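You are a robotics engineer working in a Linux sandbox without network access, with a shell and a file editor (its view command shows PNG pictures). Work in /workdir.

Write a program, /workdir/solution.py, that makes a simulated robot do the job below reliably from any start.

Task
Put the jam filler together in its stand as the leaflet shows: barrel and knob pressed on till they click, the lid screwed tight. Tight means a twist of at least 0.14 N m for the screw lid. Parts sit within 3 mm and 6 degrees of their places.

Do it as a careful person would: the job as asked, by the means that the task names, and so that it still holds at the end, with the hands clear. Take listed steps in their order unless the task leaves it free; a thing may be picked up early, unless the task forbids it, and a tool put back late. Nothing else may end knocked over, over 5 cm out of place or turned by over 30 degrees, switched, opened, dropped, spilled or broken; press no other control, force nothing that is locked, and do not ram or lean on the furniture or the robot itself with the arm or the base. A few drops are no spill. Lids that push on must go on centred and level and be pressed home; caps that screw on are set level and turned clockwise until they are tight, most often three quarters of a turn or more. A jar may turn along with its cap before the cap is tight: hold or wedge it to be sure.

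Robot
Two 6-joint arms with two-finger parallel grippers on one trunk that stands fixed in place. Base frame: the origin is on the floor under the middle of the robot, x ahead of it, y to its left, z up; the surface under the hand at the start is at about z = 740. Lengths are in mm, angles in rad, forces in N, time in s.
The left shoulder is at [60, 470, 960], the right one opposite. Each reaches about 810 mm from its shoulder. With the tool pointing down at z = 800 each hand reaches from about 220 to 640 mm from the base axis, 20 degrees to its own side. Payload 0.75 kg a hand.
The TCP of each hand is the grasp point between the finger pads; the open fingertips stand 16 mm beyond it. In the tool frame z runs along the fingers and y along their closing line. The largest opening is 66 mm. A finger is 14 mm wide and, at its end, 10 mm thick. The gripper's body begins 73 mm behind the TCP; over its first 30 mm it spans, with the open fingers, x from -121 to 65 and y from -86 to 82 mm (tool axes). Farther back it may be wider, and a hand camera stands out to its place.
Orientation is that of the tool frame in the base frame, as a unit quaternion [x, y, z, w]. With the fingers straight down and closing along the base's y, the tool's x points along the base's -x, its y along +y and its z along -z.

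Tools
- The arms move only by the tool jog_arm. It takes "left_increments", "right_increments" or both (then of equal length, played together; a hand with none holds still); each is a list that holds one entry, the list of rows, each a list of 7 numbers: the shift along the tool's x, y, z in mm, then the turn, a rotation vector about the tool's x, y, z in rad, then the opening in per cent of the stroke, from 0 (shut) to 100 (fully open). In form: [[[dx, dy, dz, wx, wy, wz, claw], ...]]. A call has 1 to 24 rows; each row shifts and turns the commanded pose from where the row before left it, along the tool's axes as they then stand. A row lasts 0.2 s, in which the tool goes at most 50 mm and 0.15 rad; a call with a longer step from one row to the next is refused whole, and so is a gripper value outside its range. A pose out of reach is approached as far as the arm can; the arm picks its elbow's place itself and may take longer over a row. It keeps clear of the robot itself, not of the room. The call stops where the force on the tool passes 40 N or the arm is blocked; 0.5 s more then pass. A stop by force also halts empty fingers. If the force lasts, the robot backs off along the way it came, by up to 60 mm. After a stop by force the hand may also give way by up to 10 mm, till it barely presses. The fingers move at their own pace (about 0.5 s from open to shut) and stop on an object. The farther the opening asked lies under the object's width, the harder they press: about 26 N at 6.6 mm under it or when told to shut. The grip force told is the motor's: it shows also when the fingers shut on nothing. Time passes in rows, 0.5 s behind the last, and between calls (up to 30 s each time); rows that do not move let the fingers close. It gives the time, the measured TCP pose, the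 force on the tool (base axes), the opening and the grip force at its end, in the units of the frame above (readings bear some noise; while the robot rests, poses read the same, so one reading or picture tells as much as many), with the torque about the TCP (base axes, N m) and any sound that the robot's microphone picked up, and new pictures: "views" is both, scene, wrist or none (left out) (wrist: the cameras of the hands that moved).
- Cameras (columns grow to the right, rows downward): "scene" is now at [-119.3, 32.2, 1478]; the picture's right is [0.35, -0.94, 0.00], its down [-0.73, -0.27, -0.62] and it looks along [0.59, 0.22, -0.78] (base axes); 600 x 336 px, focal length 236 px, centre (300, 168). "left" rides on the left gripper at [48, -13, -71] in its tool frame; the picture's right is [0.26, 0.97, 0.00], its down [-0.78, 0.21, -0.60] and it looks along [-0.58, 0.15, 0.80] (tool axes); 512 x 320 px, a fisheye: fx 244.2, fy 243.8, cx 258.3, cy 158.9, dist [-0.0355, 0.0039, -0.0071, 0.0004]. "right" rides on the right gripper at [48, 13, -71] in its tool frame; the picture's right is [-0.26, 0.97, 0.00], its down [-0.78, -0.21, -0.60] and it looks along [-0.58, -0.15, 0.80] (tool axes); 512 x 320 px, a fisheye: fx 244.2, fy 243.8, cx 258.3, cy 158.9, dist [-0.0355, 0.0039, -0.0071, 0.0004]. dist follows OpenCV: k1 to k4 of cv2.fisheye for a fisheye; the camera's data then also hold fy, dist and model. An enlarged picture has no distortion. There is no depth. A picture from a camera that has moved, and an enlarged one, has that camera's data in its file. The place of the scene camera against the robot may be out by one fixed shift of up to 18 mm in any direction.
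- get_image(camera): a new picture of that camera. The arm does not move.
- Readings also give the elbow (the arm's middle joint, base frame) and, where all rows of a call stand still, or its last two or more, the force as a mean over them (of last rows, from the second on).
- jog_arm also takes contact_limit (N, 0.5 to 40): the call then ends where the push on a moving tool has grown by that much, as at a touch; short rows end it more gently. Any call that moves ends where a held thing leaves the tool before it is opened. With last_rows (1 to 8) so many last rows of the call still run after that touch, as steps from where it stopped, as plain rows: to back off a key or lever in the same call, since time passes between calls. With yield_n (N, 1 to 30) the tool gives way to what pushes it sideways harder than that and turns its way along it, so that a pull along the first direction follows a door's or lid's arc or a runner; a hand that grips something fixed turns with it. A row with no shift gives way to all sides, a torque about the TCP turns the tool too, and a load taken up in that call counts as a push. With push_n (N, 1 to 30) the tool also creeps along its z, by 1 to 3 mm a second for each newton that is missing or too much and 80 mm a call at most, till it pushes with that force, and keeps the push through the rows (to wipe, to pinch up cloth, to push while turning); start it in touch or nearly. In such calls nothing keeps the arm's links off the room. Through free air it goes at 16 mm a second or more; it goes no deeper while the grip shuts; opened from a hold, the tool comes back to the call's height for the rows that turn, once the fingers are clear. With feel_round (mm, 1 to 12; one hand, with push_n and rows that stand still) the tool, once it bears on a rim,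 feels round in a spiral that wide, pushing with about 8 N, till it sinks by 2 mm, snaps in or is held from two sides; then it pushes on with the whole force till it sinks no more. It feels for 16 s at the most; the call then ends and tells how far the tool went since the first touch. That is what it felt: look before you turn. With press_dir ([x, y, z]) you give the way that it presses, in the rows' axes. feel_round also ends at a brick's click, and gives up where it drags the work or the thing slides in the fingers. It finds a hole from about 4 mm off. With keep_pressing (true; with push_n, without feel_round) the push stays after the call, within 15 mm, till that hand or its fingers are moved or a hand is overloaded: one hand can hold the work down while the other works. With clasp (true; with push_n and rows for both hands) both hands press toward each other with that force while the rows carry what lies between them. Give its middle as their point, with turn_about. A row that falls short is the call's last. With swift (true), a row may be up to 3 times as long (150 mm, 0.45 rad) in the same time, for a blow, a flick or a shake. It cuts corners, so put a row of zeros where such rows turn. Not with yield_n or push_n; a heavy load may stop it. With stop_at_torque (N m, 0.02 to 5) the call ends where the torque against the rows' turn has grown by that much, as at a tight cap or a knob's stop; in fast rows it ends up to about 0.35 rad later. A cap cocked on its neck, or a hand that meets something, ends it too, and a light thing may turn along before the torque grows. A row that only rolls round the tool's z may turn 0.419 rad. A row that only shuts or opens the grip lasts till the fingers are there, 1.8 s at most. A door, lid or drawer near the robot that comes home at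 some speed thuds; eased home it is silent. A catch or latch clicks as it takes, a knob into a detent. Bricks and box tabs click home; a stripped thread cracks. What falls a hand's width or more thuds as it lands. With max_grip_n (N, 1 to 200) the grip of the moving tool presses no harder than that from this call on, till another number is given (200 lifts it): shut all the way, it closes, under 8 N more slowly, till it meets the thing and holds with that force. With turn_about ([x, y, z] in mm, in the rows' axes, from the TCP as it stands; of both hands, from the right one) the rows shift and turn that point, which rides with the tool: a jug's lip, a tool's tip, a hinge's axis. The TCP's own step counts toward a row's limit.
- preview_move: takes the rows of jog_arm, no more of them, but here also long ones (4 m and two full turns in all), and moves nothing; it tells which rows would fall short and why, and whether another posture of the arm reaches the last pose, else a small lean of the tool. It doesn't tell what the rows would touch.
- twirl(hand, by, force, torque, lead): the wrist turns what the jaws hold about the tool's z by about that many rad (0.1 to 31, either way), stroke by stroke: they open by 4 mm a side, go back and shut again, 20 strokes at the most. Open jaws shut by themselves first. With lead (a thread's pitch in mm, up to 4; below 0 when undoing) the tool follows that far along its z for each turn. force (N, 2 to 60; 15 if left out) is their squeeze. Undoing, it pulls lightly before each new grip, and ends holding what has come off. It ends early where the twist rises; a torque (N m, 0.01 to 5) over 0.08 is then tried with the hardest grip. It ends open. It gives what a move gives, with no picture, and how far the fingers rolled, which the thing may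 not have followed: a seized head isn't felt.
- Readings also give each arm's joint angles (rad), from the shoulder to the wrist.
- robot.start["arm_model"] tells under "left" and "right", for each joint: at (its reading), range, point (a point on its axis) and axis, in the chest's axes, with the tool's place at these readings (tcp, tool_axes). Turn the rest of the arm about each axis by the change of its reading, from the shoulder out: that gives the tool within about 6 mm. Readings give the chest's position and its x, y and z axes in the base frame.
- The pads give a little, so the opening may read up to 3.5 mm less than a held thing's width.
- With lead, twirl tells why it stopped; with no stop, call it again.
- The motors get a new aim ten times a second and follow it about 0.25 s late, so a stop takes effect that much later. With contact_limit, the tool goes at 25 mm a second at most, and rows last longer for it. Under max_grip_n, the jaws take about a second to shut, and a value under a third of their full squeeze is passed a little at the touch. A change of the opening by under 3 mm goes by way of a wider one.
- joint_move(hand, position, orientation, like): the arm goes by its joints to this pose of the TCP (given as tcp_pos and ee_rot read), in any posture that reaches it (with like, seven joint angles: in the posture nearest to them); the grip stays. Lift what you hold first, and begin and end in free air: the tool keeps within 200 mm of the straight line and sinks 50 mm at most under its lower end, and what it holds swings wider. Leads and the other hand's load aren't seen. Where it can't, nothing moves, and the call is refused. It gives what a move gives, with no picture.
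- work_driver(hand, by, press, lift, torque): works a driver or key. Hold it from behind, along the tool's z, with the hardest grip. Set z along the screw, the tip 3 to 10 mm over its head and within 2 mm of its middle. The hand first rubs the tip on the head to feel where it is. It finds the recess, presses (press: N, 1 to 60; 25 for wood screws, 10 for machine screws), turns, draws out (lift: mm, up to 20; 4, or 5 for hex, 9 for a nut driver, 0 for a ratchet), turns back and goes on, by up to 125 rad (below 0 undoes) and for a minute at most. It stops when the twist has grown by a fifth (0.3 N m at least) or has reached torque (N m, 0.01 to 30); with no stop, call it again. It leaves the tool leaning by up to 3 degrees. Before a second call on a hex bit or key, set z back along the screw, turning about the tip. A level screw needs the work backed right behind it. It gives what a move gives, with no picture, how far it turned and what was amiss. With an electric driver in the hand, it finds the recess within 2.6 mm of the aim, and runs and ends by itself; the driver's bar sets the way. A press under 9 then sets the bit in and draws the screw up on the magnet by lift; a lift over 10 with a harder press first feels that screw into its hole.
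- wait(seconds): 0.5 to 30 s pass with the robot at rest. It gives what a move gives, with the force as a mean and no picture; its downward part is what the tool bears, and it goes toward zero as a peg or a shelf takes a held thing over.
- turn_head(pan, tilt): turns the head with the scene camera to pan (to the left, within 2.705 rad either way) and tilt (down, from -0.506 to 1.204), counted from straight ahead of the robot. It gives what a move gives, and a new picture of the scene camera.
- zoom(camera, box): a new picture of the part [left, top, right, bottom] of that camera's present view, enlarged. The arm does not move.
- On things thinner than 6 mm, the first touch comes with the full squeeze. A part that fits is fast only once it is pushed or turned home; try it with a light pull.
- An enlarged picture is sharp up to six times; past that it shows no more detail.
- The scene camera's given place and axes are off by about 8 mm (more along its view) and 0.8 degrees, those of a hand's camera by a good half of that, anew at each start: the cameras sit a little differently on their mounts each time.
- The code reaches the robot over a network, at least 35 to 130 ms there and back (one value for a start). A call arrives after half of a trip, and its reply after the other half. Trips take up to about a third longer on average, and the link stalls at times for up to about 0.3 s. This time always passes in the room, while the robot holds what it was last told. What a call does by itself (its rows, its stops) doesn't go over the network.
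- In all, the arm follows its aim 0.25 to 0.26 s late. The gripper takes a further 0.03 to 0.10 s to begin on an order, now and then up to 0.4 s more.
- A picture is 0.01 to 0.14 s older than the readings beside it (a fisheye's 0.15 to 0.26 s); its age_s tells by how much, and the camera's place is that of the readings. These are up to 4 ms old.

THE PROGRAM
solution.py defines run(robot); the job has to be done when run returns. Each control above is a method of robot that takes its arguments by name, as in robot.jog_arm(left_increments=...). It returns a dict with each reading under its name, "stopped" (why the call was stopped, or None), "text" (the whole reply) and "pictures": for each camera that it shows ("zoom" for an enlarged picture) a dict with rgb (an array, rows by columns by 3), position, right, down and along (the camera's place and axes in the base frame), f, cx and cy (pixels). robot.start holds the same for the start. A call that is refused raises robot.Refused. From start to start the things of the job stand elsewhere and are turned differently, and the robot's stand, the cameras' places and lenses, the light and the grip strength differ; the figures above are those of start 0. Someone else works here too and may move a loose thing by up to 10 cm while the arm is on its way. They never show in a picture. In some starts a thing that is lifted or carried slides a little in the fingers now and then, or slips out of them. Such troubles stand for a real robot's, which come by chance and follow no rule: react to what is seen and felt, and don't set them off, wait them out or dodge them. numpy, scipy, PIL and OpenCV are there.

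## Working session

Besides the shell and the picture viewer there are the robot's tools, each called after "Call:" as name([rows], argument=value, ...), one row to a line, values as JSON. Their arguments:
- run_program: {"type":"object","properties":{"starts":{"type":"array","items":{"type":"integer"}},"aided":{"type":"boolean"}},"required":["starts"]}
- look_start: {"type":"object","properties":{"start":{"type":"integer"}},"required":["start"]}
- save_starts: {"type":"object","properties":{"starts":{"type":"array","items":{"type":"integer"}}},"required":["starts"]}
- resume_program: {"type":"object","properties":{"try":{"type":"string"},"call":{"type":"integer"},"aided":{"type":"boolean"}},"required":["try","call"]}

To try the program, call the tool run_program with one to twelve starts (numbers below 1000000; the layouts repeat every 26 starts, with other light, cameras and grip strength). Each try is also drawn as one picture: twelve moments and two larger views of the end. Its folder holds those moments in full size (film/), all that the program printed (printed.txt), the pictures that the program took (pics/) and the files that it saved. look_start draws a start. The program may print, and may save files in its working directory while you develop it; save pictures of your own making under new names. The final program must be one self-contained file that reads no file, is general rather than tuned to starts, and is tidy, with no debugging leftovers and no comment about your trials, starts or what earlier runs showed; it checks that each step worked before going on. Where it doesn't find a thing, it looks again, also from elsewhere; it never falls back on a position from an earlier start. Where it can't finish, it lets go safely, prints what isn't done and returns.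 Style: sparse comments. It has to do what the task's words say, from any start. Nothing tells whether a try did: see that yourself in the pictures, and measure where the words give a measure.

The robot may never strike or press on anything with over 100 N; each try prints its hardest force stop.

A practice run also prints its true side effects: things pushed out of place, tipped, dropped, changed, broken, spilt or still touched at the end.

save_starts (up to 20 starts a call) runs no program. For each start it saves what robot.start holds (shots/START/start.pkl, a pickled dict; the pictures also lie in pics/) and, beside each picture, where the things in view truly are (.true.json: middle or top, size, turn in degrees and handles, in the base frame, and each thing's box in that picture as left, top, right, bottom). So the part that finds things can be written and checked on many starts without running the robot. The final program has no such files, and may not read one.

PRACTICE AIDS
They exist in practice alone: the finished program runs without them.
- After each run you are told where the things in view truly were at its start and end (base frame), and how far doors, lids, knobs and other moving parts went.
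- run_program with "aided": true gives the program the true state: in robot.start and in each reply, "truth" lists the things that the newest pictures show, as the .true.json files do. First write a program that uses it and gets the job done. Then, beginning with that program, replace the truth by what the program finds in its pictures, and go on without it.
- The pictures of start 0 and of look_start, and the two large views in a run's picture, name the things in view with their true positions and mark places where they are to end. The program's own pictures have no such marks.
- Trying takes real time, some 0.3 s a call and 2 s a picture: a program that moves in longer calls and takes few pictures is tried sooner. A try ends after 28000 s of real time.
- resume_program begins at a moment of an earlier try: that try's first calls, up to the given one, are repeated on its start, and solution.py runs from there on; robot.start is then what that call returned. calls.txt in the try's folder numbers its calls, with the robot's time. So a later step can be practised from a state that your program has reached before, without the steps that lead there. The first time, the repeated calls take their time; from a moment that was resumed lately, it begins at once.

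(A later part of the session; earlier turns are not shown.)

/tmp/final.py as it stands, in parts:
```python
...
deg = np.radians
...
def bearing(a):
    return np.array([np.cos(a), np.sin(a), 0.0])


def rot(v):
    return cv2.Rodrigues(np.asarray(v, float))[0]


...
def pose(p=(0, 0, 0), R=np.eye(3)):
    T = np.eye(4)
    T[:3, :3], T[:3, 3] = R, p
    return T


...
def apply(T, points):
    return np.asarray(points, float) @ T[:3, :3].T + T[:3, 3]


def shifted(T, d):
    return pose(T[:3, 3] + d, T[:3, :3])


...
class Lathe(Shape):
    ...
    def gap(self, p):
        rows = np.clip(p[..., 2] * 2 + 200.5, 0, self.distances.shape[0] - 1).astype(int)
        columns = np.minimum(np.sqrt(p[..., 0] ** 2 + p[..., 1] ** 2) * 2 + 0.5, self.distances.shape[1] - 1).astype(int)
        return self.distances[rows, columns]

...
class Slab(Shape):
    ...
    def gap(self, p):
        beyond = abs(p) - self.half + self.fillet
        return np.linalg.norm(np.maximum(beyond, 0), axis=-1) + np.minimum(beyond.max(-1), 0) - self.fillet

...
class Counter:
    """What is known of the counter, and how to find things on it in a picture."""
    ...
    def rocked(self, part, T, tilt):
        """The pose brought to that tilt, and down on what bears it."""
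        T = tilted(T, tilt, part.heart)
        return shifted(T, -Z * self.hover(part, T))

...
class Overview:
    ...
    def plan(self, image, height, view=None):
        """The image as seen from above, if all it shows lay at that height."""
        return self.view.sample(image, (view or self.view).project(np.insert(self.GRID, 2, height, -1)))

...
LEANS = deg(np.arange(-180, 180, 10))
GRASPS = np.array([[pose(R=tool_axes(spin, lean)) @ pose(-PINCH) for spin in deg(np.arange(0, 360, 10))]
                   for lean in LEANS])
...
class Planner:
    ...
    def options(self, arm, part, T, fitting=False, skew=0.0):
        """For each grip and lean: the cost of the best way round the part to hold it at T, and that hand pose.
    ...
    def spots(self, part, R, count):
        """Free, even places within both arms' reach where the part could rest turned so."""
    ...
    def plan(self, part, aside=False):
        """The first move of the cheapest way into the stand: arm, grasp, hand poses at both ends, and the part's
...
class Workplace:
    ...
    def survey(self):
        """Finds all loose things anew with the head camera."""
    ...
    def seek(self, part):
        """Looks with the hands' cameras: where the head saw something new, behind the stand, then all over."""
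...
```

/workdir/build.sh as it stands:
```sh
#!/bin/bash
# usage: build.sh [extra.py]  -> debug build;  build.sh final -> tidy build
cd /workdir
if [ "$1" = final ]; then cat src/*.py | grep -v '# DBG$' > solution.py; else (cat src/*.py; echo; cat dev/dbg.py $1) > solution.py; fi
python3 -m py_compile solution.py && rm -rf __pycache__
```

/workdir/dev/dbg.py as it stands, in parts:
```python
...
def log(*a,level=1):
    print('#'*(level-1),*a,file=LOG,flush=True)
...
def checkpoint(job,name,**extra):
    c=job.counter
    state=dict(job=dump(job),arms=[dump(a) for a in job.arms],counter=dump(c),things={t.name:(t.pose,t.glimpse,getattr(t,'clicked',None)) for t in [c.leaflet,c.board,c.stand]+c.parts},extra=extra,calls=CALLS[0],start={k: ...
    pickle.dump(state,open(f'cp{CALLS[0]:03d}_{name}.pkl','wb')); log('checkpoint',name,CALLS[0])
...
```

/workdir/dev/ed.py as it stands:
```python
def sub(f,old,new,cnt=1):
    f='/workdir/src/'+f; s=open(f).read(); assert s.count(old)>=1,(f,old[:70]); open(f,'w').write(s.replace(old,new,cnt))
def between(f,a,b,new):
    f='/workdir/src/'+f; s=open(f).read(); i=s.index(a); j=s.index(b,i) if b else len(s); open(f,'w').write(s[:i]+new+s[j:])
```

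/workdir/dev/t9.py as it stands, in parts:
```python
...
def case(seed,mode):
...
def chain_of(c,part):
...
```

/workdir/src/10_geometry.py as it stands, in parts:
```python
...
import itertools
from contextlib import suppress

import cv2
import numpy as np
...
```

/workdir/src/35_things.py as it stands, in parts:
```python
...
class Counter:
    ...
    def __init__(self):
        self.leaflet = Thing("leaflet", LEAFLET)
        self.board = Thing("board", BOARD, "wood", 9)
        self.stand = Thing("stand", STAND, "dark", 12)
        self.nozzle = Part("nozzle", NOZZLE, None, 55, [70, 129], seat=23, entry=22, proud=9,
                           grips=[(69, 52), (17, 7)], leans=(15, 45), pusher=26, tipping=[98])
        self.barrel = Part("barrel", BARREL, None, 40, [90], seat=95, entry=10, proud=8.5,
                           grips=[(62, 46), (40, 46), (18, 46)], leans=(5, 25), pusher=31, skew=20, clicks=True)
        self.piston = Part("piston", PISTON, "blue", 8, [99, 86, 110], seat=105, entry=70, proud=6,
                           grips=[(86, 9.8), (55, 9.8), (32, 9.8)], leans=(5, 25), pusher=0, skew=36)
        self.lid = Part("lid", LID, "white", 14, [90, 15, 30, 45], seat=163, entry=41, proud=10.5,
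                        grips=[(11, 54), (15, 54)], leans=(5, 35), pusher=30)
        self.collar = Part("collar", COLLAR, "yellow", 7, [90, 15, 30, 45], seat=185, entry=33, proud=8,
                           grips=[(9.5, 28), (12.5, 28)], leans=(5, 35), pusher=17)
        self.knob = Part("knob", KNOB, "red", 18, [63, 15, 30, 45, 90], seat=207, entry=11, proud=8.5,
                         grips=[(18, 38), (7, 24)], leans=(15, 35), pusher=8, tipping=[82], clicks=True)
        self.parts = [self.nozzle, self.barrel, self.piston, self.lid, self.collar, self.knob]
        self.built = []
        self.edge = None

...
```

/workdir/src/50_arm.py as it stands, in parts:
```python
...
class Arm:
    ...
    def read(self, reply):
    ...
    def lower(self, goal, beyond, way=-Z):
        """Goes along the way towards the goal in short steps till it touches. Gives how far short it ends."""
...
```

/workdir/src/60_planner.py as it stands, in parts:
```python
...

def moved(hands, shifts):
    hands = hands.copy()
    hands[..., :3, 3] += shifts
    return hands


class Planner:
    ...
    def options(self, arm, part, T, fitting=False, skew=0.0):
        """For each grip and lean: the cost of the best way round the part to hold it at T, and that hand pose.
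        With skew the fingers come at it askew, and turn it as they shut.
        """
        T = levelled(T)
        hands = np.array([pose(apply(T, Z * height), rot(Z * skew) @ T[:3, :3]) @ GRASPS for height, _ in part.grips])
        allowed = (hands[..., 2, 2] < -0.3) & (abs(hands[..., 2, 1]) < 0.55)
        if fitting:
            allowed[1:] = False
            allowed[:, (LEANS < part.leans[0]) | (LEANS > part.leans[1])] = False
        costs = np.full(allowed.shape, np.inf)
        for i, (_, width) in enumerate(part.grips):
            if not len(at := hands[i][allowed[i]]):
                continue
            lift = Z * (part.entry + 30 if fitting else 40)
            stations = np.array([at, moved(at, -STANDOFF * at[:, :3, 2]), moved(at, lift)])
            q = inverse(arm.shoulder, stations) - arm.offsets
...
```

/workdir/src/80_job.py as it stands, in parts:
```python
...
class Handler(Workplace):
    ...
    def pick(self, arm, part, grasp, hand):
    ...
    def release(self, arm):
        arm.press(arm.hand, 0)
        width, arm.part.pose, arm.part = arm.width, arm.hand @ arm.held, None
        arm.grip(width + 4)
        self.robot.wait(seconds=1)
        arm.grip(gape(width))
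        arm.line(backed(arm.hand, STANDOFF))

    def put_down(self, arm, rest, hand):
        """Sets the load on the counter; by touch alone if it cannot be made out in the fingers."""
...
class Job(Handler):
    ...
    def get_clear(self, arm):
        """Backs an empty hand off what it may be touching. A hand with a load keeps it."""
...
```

```bash
cd /workdir && cat > dev/t30.py <<'EOF'
exec(open('/workdir/dev/t9.py').read().split("if __name__")[0])
c=Counter()
# opening at which the fingers first touch the part, for each grip and lean
def touch(part,i,j,deeper=0):
    h,w=part.grips[i]; H=pose(Z*h)@GRASPS[j,0]
    for o in np.arange(66,0,-0.5):
        P=np.array([(x0+(x1-x0)*u,o/2+dy,z+deeper) for z,dy,x0,x1 in [(16-28*s,2.25*s,-1.85-8.85*s,8.45+5.55*s) for s in np.linspace(0,1.5,22)] for u in np.linspace(0,1,9)])
        if part.shape.gap(apply(H,P)).min()<0.01: return o
    return 0
print('lean',' '*12,' '.join(f'{a:4.0f}' for a in np.degrees(LEANS)))
for p in c.parts:
    for i,g in enumerate(p.grips):
        print(f'{p.name:7}{str(g):10}',' '.join(f'{touch(p,i,j,1.5):4.0f}' for j in range(36)))
EOF
OMP_NUM_THREADS=1 python3 dev/t30.py
cat > dev/t31.py <<'EOF'
exec(open('/workdir/dev/t9.py').read().split("if __name__")[0])
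for seed in range(*map(int,sys.argv[1].split('-'))):
    s,c,part=case(seed,'drop')
    if len(sys.argv)>2 and part.name not in sys.argv[2:]: continue
    d=f"{seed} L{s} {part.name} {np.round(apply(part.pose,part.shape.centre)[:2])} t{np.degrees(part.tilt):.0f}"
    print(d,chain_of(c,part),flush=True)
EOF
OMP_NUM_THREADS=1 timeout 500 python3 dev/t31.py 0-150 knob | tee /tmp/knob_old.txt
```

```text
lean              -180 -170 -160 -150 -140 -130 -120 -110 -100  -90  -80  -70  -60  -50  -40  -30  -20  -10    0   10   20   30   40   50   60   70   80   90  100  110  120  130  140  150  160  170
nozzle (69, 52)     52   52   52   52   52   52   52   52   52   51   52   52   52   52   52   52   52   52   52   52   52   52   52   52   52   52   52   51   51   52   52   52   52   52   52   52
nozzle (17, 7)       7    7    7    7    7    7    6    6    6    6    6    6    6   19   31   36   36   36   36   36   36   36   34   25    6    6    6    6    6    6    6    6    7    7    7    7
barrel (62, 46)     46   46   46   46   46   46   46   46   46   45   46   46   46   46   46   46   46   46   46   46   46   46   46   46   46   46   46   45   46   46   46   46   46   46   46   46
barrel (40, 46)     46   46   46   46   46   46   46   46   46   45   46   46   46   46   46   46   46   46   46   46   46   46   46   46   46   46   46   45   46   46   46   46   46   46   46   46
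barrel (18, 46)     46   46   46   46   46   46   46   46   46   45   46   46   46   46   46   46   46   46   46   46   46   46   46   46   46   46   46   45   46   46   46   46   46   46   46   46
piston (86, 9.8)     9    9    9    9    9    9    8    8    8    8    8    8    8    8    9    9    9    9    9    9    9    9    9    9    8    8    8    8    8    8    8    8    9    9    9    9
piston (55, 9.8)     9    9    9    9    9    9    8    8    8    8    8    8    8    8    9    9    9    9    9    9    9    9    9    9    8    8    8    8    8    8    8    8    9    9    9    9
piston (32, 9.8)    34   34   34   34   34   33   28   20    8    8    8    8    8    8    9    9    9    9    9    9    9    9    9    9    8    8    8    8    8   19   28   33   34   34   34   34
lid    (11, 54)     54   54   54   54   54   54   54   54   54   53   54   54   54   54   54   54   54   54   54   54   54   54   54   54   54   54   54   53   54   54   54   54   54   54   54   54
lid    (15, 54)     54   54   54   54   54   54   54   54   53   53   54   54   54   54   54   54   54   54   54   54   54   54   54   54   54   54   54   53   53   53   54   54   54   54   54   54
collar (9.5, 28)    27   28   28   28   28   28   27   27   27   27   28   28   28   28   28   28   28   28   28   28   28   28   28   28   28   28   28   27   27   27   27   28   28   28   28   28
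collar (12.5, 28)   27   27   27   27   27   27   27   27   27   27   28   28   28   28   28   28   28   28   28   28   28   28   28   28   28   28   28   27   27   27   27   27   27   27   27   27
knob   (18, 38)     38   38   38   38   38   38   38   37   37   37   37   38   38   38   38   38   38   38   38   38   38   38   38   38   38   38   37   37   37   37   37   38   38   38   38   38
knob   (7, 24)      37   38   38   38   38   38   38   38   38   37   37   36   36   36   36   36   36   36   36   36   36   36   36   36   36   36   36   34   29   24   24   38   38   38   38   38
0 L0 knob [437.  92.] t63 L0:40(2.5+1.0)>R0:20(0.4+0.2)
2 L2 knob [556. 175.] t180 L1:140(5.4+5.8)~R0:30(2.6+0.3)
7 L7 knob [555.  44.] t63 L0:90(2.1+1.5)~R0:30(2.6+0.3)
13 L13 knob [598.  24.] t63 L0:-100(34.2+2.0)~R0:30(2.5+0.3)
15 L15 knob [391. 325.] t63 L0:30(4.2+0.3)
18 L18 knob [306. 173.] t180 R1:140(6.3+5.4)~L0:40(1.2+1.0)>R0:20(0.2+0.2)
20 L20 knob [402. -55.] t180 L1:140(5.6+5.7)~R0:30(2.4+0.3)
26 L0 knob [424. 105.] t180 L1:-120(4.2+3.8)~R0:-40(1.6+3.2)>R0:30(0.9+0.3)
29 L3 knob [477.  85.] t180 L1:140(5.1+5.0)~R0:30(3.5+0.3)
32 L6 knob [289.  67.] t180 L1:140(5.4+6.2)~R0:30(2.8+0.3)
33 L7 knob [573.  82.] t180 L1:140(6.1+6.3)~L0:60(1.2+3.9)>R0:30(1.1+0.3)
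39 L13 knob [588.  94.] t63 L0:-30(1.2+1.5)>R0:20(0.2+0.2)
45 L19 knob [600. -86.] t63 R0:80(27.7+1.0)~R0:30(3.2+0.3)
52 L0 knob [440. 100.] t63 L0:50(1.3+1.9)>R0:20(0.4+0.2)
55 L3 knob [541.  14.] t180 L1:140(5.6+5.0)~R0:30(3.5+0.3)
66 L14 knob [561.  71.] t63 L0:-20(1.8+1.3)>R0:20(0.1+0.2)
71 L19 knob [592. -77.] t180 R1:140(5.8+5.4)~R0:60(4.4+4.3)>R0:30(0.8+0.3)
72 L20 knob [475. -17.] t63 R0:30(2.4+0.3)
80 L2 knob [595. 213.] t63 L1:50(6.6+4.2)>R0:30(0.8+0.3)
86 L8 knob [ 327. -173.] t63 R0:-30(0.9+1.5)>R0:20(0.2+0.2)
89 L11 knob [521. -50.] t63 R0:-40(3.8+3.1)>R0:30(0.6+0.3)
93 L15 knob [314. 372.] t63 L0:50(3.9+1.6)>L0:20(0.3+0.2)
99 L21 knob [512. 183.] t63 L0:60(4.3+3.6)>R0:30(0.6+0.3)
122 L18 knob [281. 161.] t63 L0:40(1.0+1.0)>R0:20(0.2+0.2)
124 L20 knob [549. -15.] t63 R0:-30(1.0+1.5)>R0:20(0.3+0.2)
132 L2 knob [570. 115.] t180 L1:140(5.4+5.8)~R0:30(2.6+0.3)
136 L6 knob [389.   3.] t63 L0:60(2.2+3.9)>R0:30(1.1+0.3)
143 L13 knob [488.  23.] t180 L1:140(5.4+5.2)~R0:30(4.1+0.3)
146 L16 knob [474.  30.] t63 L0:40(2.4+1.0)>R0:20(0.3+0.2)
```

```bash
cd /workdir && python3 - <<'EOF'
exec(open('dev/ed.py').read())
sub('35_things.py','grips=[(18, 38), (7, 24)]','grips=[(18, 38), (3.5, 24)]')
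sub('10_geometry.py','from contextlib import suppress\n','from contextlib import suppress\nfrom functools import lru_cache\n')
sub('60_planner.py','''def moved(hands, shifts):''','''@lru_cache(None)
def snags(part):
    """For each grip and lean: whether the shutting fingers would meet a wider stretch of the part first."""
    pad = np.linspace([(-1.85, 1.5, 17.5), (3, 1.5, 17.5), (8.45, 1.5, 17.5)], [(-15, 5, -26), (1, 5, -26), (17, 5, -26)], 15)
    return np.array([[part.shape.gap(apply(pose(Z * height) @ grasp, pad + Y * width / 2)).min() == 0
                      for grasp in GRASPS[:, 0]] for height, width in part.grips])


def moved(hands, shifts):''')
sub('60_planner.py','''        if fitting:
            costs += 6 * (LEANS''','''        costs += 15 * snags(part)[..., None]
        if fitting:
            costs += 6 * (LEANS''')
EOF
cat >> dev/t30.py <<'EOF'
for p in c.parts:
    for i,g in enumerate(p.grips): print(f'{p.name:7}{str(g):10}',''.join('X' if s else '.' for s in snags(p)[i]))
EOF
export OMP_NUM_THREADS=1; python3 dev/t30.py | tail -16; timeout 500 python3 dev/t31.py 0-150 knob > /tmp/knob_new.txt; diff /tmp/knob_old.txt /tmp/knob_new.txt | grep '^>'
```

```text
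knob   (18, 38)     38   38   38   38   38   38   38   37   37   37   37   38   38   38   38   38   38   38   38   38   38   38   38   38   38   38   37   37   37   37   37   38   38   38   38   38
knob   (3.5, 24)    24   24   24   24   24   24   24   24   24   23   32   34   36   36   36   36   36   35   35   35   36   36   36   36   35   34   30   23   24   24   24   24   24   24   24   24
nozzle (69, 52)   ....................................
nozzle (17, 7)    .............XXXXXXXXXXX............
barrel (62, 46)   ....................................
barrel (40, 46)   ....................................
barrel (18, 46)   ....................................
piston (86, 9.8)  ....................................
piston (55, 9.8)  ....................................
piston (32, 9.8)  XXXXXXXX......................XXXXXX
lid    (11, 54)   ....................................
lid    (15, 54)   ....................................
collar (9.5, 28)  ....................................
collar (12.5, 28) ....................................
knob   (18, 38)   ....................................
knob   (3.5, 24)  ..........XXXXXXXXXXXXXXXXX.........
> 2 L2 knob [556. 175.] t180 L1:140(4.5+5.9)~R0:30(4.6+0.3)
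> 18 L18 knob [306. 173.] t180 R1:140(5.4+5.5)~L0:40(1.2+1.0)>R0:20(0.2+0.2)
> 20 L20 knob [402. -55.] t180 L1:140(4.7+5.9)~R0:30(2.4+0.3)
> 26 L0 knob [424. 105.] t180 L1:-120(3.5+3.9)~R0:-40(1.6+3.2)>R0:30(0.9+0.3)
> 29 L3 knob [477.  85.] t180 L1:140(4.3+5.1)~R0:30(3.5+0.3)
> 32 L6 knob [289.  67.] t180 L1:140(4.6+6.4)~R0:30(2.8+0.3)
> 33 L7 knob [573.  82.] t180 L1:140(5.2+6.5)~L0:60(1.2+3.9)>R0:30(1.1+0.3)
> 55 L3 knob [541.  14.] t180 L1:140(4.8+5.1)~R0:30(3.5+0.3)
> 71 L19 knob [592. -77.] t180 R1:140(4.9+5.5)~R0:60(4.4+4.3)>R0:30(0.8+0.3)
> 80 L2 knob [595. 213.] t63 L0:60(5.4+1.2)~L0:30(2.7+0.3)
> 132 L2 knob [570. 115.] t180 L1:140(4.6+5.9)~R0:30(4.6+0.3)
> 143 L13 knob [488.  23.] t180 L1:140(4.5+5.3)~R0:30(4.1+0.3)
```

```bash
cd /workdir && python3 - <<'EOF'
import glob,re,collections
cnt=collections.Counter()
for f in sorted(glob.glob('runs/0[34]*/log.txt')):
    L=[l for l in open(f).read().split('\n') if not l.startswith('#')]
    last=None; plan=None
    for i,l in enumerate(L):
        m=re.match(r' plan (\w+): (\w+) grip (\d) lean (\S+)',l)
        if m: plan=m
        m=re.match(r' sight (\w+) .* tilt (\S+)',l)
        if m: last=(m[1],int(round(float(m[2])/15)*15))
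        if l.startswith(' gripped') and last:
            bad=i+1<len(L) and 'TROUBLE' in L[i+1]
            cnt[(last[0],last[1],plan[3],'BAD' if bad else 'ok')]+=1
for k in sorted(cnt): print(k,cnt[k])
EOF
```

```text
('barrel', 0, '0', 'BAD') 2
('barrel', 0, '0', 'ok') 152
('barrel', 90, '0', 'ok') 40
('barrel', 90, '1', 'ok') 2
('barrel', 90, '2', 'ok') 3
('barrel', 180, '2', 'BAD') 1
('collar', 0, '0', 'BAD') 1
('collar', 0, '0', 'ok') 129
('collar', 0, '1', 'ok') 1
('collar', 30, '0', 'ok') 5
('collar', 30, '1', 'ok') 3
('collar', 45, '0', 'ok') 4
('knob', 0, '0', 'ok') 118
('knob', 60, '0', 'ok') 5
('knob', 180, '1', 'ok') 1
('lid', 0, '0', 'BAD') 1
('lid', 0, '0', 'ok') 142
('lid', 15, '0', 'ok') 11
('lid', 90, '0', 'ok') 1
('lid', 180, '0', 'ok') 1
('nozzle', 0, '0', 'BAD') 5
('nozzle', 0, '0', 'ok') 82
('nozzle', 75, '0', 'BAD') 4
('nozzle', 75, '0', 'ok') 73
('nozzle', 75, '1', 'ok') 2
('nozzle', 180, '0', 'ok') 1
('nozzle', 180, '1', 'ok') 3
('piston', 0, '0', 'ok') 139
('piston', 75, '2', 'ok') 4
('piston', 90, '0', 'ok') 4
('piston', 90, '1', 'ok') 4
('piston', 90, '2', 'ok') 1
('piston', 105, '0', 'BAD') 1
('piston', 105, '0', 'ok') 14
('piston', 105, '1', 'ok') 3
('piston', 105, '2', 'ok') 4
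```

```bash
cd /workdir && cat > dev/flip.py <<'EOF'
def flip(job,part,tilt):
    pl=job.planner; c=job.counter
    def table(T):
        f=[pl.options(a,part,T) for a in job.arms]; return np.array([x[0] for x in f]),np.array([x[1] for x in f])
    for _ in range(4):
        if part.pose is None: job.seek(part)
        if abs(part.tilt-tilt)<deg(15): return
        heads=deg(np.arange(0,360,30)) if tilt<3.1 else [0]
        goals=[(T,table(T),k) for a in heads for T,k in pl.spots(part,rot(bearing(a)*tilt),8 if tilt>3.1 else 2)]
        start=table(part.pose)
        end=min(goals,key=lambda e:(start[0]+e[1][0]).min()+e[2]); final=True
        if (start[0]+end[1][0]).min()>13:
            G=np.min([g[1][0]+g[2] for g in goals],0)
            rests=[(T,table(T),k) for T,k in pl.rests(part) if T[2,2]<0.9]
            end=min(rests,key=lambda e:(start[0]+e[1][0]).min()+(e[1][0]+G).min()+e[2]); final=False
        b=np.unravel_index((start[0]+end[1][0]).argmin(),start[0].shape); arm=job.arms[b[0]]
        log('FLIP',part.name,final,b,np.degrees(LEANS[b[2]]),start[0][b],end[1][0][b])
        try:
            job.pick(arm,part,b[1:],start[1][b]); job.put_down(arm,end[0],end[1][1][b])
            if final: part.pose=c.rocked(part,part.pose,tilt); return
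        except Trouble as t:
            log('FLIP trouble',t)
            if arm.part and not arm.has_lost:
                arm.lower(shifted(end[1][1][b],Z*5),5); job.release(arm)
            for a in job.arms: job.get_clear(a)
            job.survey()
_cal=Job.calibrate
def cal(self):
    _cal(self); c=self.counter; rng=np.random.default_rng(os.getpid()+int(time.time()))
    todo=[(c.knob,180),(c.lid,rng.choice([180,180,90])),(c.barrel,180),(c.collar,90),(c.nozzle,rng.choice([129,180]))]
    for p,t in [todo[0]]+[todo[i] for i in sorted(rng.choice([1,2,3,4],2,replace=False))]:
        try: flip(self,p,deg(t))
        except Exception: log(traceback.format_exc())
    self.planner.failed=[]; log('FLIPPED'); self.first_pictures={}
    for p in c.parts: p.pose=None
    self.survey(); checkpoint(self,'flipped')
Job.calibrate=cal
EOF
./build.sh dev/flip.py
```

```text
(no output)
```

Call:
run_program(starts=[218,219,220,221,222,223])

```text
start 218: the program ran to its end; ended at 992 s after 809 calls; force stops 0; side effects: none; picture: runs/048_start218/film.png
truly, at the start (base frame, mm): filler stand middle [495.0, -201.0, 782.0], turned 97.0 degrees; long nozzle middle [312.0, 196.0, 781.0], turned -64.0 degrees; piston middle [496.0, -22.0, 796.0], turned 100.0 degrees; stop collar middle [474.0, 347.0, 746.0], turned -50.0 degrees; barrel middle [310.0, 90.0, 780.0], turned 156.0 degrees; screw lid middle [473.0, 182.0, 760.0], turned -107.0 degrees; knob middle [569.0, 187.0, 751.0], turned 129.0 degrees; drying board middle [440.0, 150.0, 777.0], turned -90.0 degrees
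truly, at the end (base frame, mm): filler stand middle [495.0, -201.0, 782.0], turned 97.0 degrees; long nozzle middle [507.0, -199.0, 804.0], turned 172.0 degrees; piston middle [507.0, -200.0, 901.0], turned 65.0 degrees; stop collar middle [507.0, -199.0, 931.0], turned 105.0 degrees; barrel middle [507.0, -199.0, 875.0], turned 103.0 degrees; screw lid middle [507.0, -199.0, 914.0], turned 41.0 degrees; knob middle [507.0, -200.0, 959.0], turned -84.0 degrees
The barrel clicked home.
The lid is tight at 0.27 N m.
Planning anew, as the collar lies otherwise than it seemed.
Planning anew, as the collar lies otherwise than it seemed.
Planning anew, as the collar lies otherwise than it seemed.
The knob clicked home.
The jam filler is put together.

start 219: the program ran to its end; ended at 981 s after 828 calls; force stops 0; side effects: none; picture: runs/048_start219/film.png
truly, at the start (base frame, mm): filler stand middle [396.0, -151.0, 782.0], turned -18.0 degrees; long nozzle middle [562.0, 194.0, 781.0], turned 28.0 degrees; piston middle [297.0, 81.0, 796.0], turned -98.0 degrees; stop collar middle [513.0, -232.0, 746.0], turned -62.0 degrees; barrel middle [584.0, 71.0, 780.0], turned 84.0 degrees; screw lid middle [295.0, 161.0, 751.0], turned -55.0 degrees; knob middle [509.0, -21.0, 751.0], turned -57.0 degrees; drying board middle [440.0, 150.0, 777.0], turned -90.0 degrees; filler leaflet middle [730.0, 10.0, 873.0], turned -89.0 degrees
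truly, at the end (base frame, mm): filler stand middle [396.0, -151.0, 782.0], turned -18.0 degrees; long nozzle middle [392.0, -163.0, 804.0], turned 99.0 degrees; piston middle [392.0, -163.0, 901.0], turned -148.0 degrees; stop collar middle [392.0, -163.0, 931.0], turned 111.0 degrees; barrel middle [392.0, -163.0, 875.0], turned 49.0 degrees; screw lid middle [392.0, -163.0, 914.0], turned -99.0 degrees; knob middle [392.0, -163.0, 959.0], turned -70.0 degrees
The barrel clicked home.
The lid is tight at 0.27 N m.
Planning anew, as the collar lies otherwise than it seemed.
Planning anew, as the collar lies otherwise than it seemed.
Planning anew, as the collar lies otherwise than it seemed.
The knob clicked home.
The jam filler is put together.

start 220: the program ran to its end; ended at 946 s after 800 calls; force stops 0; side effects: none; picture: runs/048_start220/film.png
truly, at the start (base frame, mm): filler stand middle [510.0, -247.0, 782.0], turned -15.0 degrees; long nozzle middle [513.0, 299.0, 781.0], turned -117.0 degrees; piston middle [406.0, 60.0, 805.0], turned 62.0 degrees; stop collar middle [479.0, -34.0, 746.0], turned 40.0 degrees; barrel middle [607.0, 83.0, 763.0], turned -96.0 degrees; screw lid middle [425.0, 327.0, 751.0], turned -94.0 degrees; knob middle [367.0, 209.0, 760.0], turned -16.0 degrees; drying board middle [448.0, 138.0, 777.0], turned -91.0 degrees
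truly, at the end (base frame, mm): filler stand middle [510.0, -247.0, 782.0], turned -15.0 degrees; long nozzle middle [506.0, -259.0, 804.0], turned -92.0 degrees; piston middle [505.0, -259.0, 902.0], turned 2.0 degrees; stop collar middle [506.0, -259.0, 931.0], turned -4.0 degrees; barrel middle [506.0, -259.0, 875.0], turned -155.0 degrees; screw lid middle [506.0, -259.0, 914.0], turned -174.0 degrees; knob middle [505.0, -259.0, 959.0], turned 11.0 degrees
The barrel clicked home.
The lid is tight at 0.34 N m.
The knob clicked home.
The jam filler is put together.

start 221: the program ran to its end; ended at 1281 s after 1031 calls; force stops 0; side effects: none; picture: runs/048_start221/film.png
truly, at the start (base frame, mm): filler stand middle [373.0, -199.0, 782.0], turned -17.0 degrees; long nozzle middle [562.0, 334.0, 781.0], turned 116.0 degrees; piston middle [338.0, -3.0, 796.0], turned -66.0 degrees; stop collar middle [567.0, 157.0, 746.0], turned -56.0 degrees; barrel middle [470.0, 78.0, 780.0], turned 30.0 degrees; screw lid middle [306.0, 141.0, 751.0], turned -52.0 degrees; knob middle [558.0, 52.0, 751.0], turned 173.0 degrees
truly, at the end (base frame, mm): filler stand middle [373.0, -199.0, 782.0], turned -17.0 degrees; long nozzle middle [369.0, -211.0, 804.0], turned 125.0 degrees; piston middle [369.0, -212.0, 901.0], turned -107.0 degrees; stop collar middle [369.0, -211.0, 931.0], turned -110.0 degrees; barrel middle [369.0, -211.0, 875.0], turned 80.0 degrees; screw lid middle [369.0, -211.0, 914.0], turned -82.0 degrees; knob middle [369.0, -212.0, 959.0], turned 143.0 degrees
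Looking again for the barrel, as the left arm was stopped (stopped (left hand): the held thing left the tool; the commanded pose is now the measured one).
The barrel clicked home.
Looking again for the lid, as the lid is not where it was.
Planning anew, as the lid lies otherwise than it seemed.
The lid is tight at 0.31 N m.
The knob clicked home.
The jam filler is put together.

start 222: the program ran to its end; ended at 1215 s after 917 calls; force stops 0; side effects: none; picture: runs/048_start222/film.png
truly, at the start (base frame, mm): filler stand middle [530.0, -211.0, 782.0], turned -3.0 degrees; long nozzle middle [424.0, 126.0, 790.0], turned 143.0 degrees; piston middle [352.0, 222.0, 796.0], turned 82.0 degrees; stop collar middle [564.0, 79.0, 755.0], turned -121.0 degrees; barrel middle [428.0, 208.0, 789.0], turned 80.0 degrees; screw lid middle [466.0, 330.0, 751.0], turned -131.0 degrees; knob middle [497.0, 35.0, 760.0], turned 84.0 degrees; drying board middle [490.0, 150.0, 777.0], turned -90.0 degrees
truly, at the end (base frame, mm): filler stand middle [530.0, -211.0, 782.0], turned -3.0 degrees; long nozzle middle [529.0, -224.0, 804.0], turned 17.0 degrees; piston middle [530.0, -223.0, 901.0], turned 32.0 degrees; stop collar middle [529.0, -223.0, 931.0], turned -168.0 degrees; barrel middle [529.0, -224.0, 875.0], turned 32.0 degrees; screw lid middle [529.0, -224.0, 914.0], turned 57.0 degrees; knob middle [530.0, -223.0, 959.0], turned 56.0 degrees
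Looking again for the barrel, as the left arm was stopped (stopped in row 1 (left hand): the held thing left the tool; the commanded pose is now the measured one).
The barrel clicked home.
Planning anew, as the lid lies otherwise than it seemed.
The lid is tight at 0.26 N m.
The knob clicked home.
The jam filler is put together.

start 223: the program ran to its end; ended at 1363 s after 850 calls; force stops 0; side effects: none; picture: runs/048_start223/film.png
truly, at the start (base frame, mm): filler stand middle [382.0, 7.0, 782.0], turned 179.0 degrees; long nozzle middle [354.0, 206.0, 790.0], turned -72.0 degrees; piston middle [545.0, -75.0, 796.0], turned 46.0 degrees; stop collar middle [582.0, 339.0, 746.0], turned 101.0 degrees; barrel middle [461.0, 222.0, 789.0], turned 131.0 degrees; screw lid middle [306.0, 296.0, 751.0], turned -64.0 degrees; knob middle [374.0, 376.0, 760.0], turned 27.0 degrees; drying board middle [440.0, 250.0, 777.0], turned -90.0 degrees
truly, at the end (base frame, mm): filler stand middle [382.0, 7.0, 782.0], turned 179.0 degrees; long nozzle middle [383.0, 20.0, 804.0], turned -150.0 degrees; piston middle [383.0, 20.0, 901.0], turned 48.0 degrees; stop collar middle [383.0, 20.0, 931.0], turned 166.0 degrees; barrel middle [383.0, 20.0, 875.0], turned 48.0 degrees; screw lid middle [383.0, 20.0, 914.0], turned 141.0 degrees; knob middle [383.0, 20.0, 959.0], turned 86.0 degrees
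The barrel clicked home.
Looking again for the lid, as the lid is not where it was.
Looking again for the lid, as the lid is not where it was.
Looking again for the lid, as the lid is not where it was.
Planning anew, as the lid lies otherwise than it seemed.
Looking again for the lid, as the lid is not where it was.
Planning anew, as the lid lies otherwise than it seemed.
Looking again for the lid, as the lid is not where it was.
Looking again for the lid, as the lid is not where it was.
The lid is tight at 0.28 N m.
The knob clicked home.
The jam filler is put together.
```

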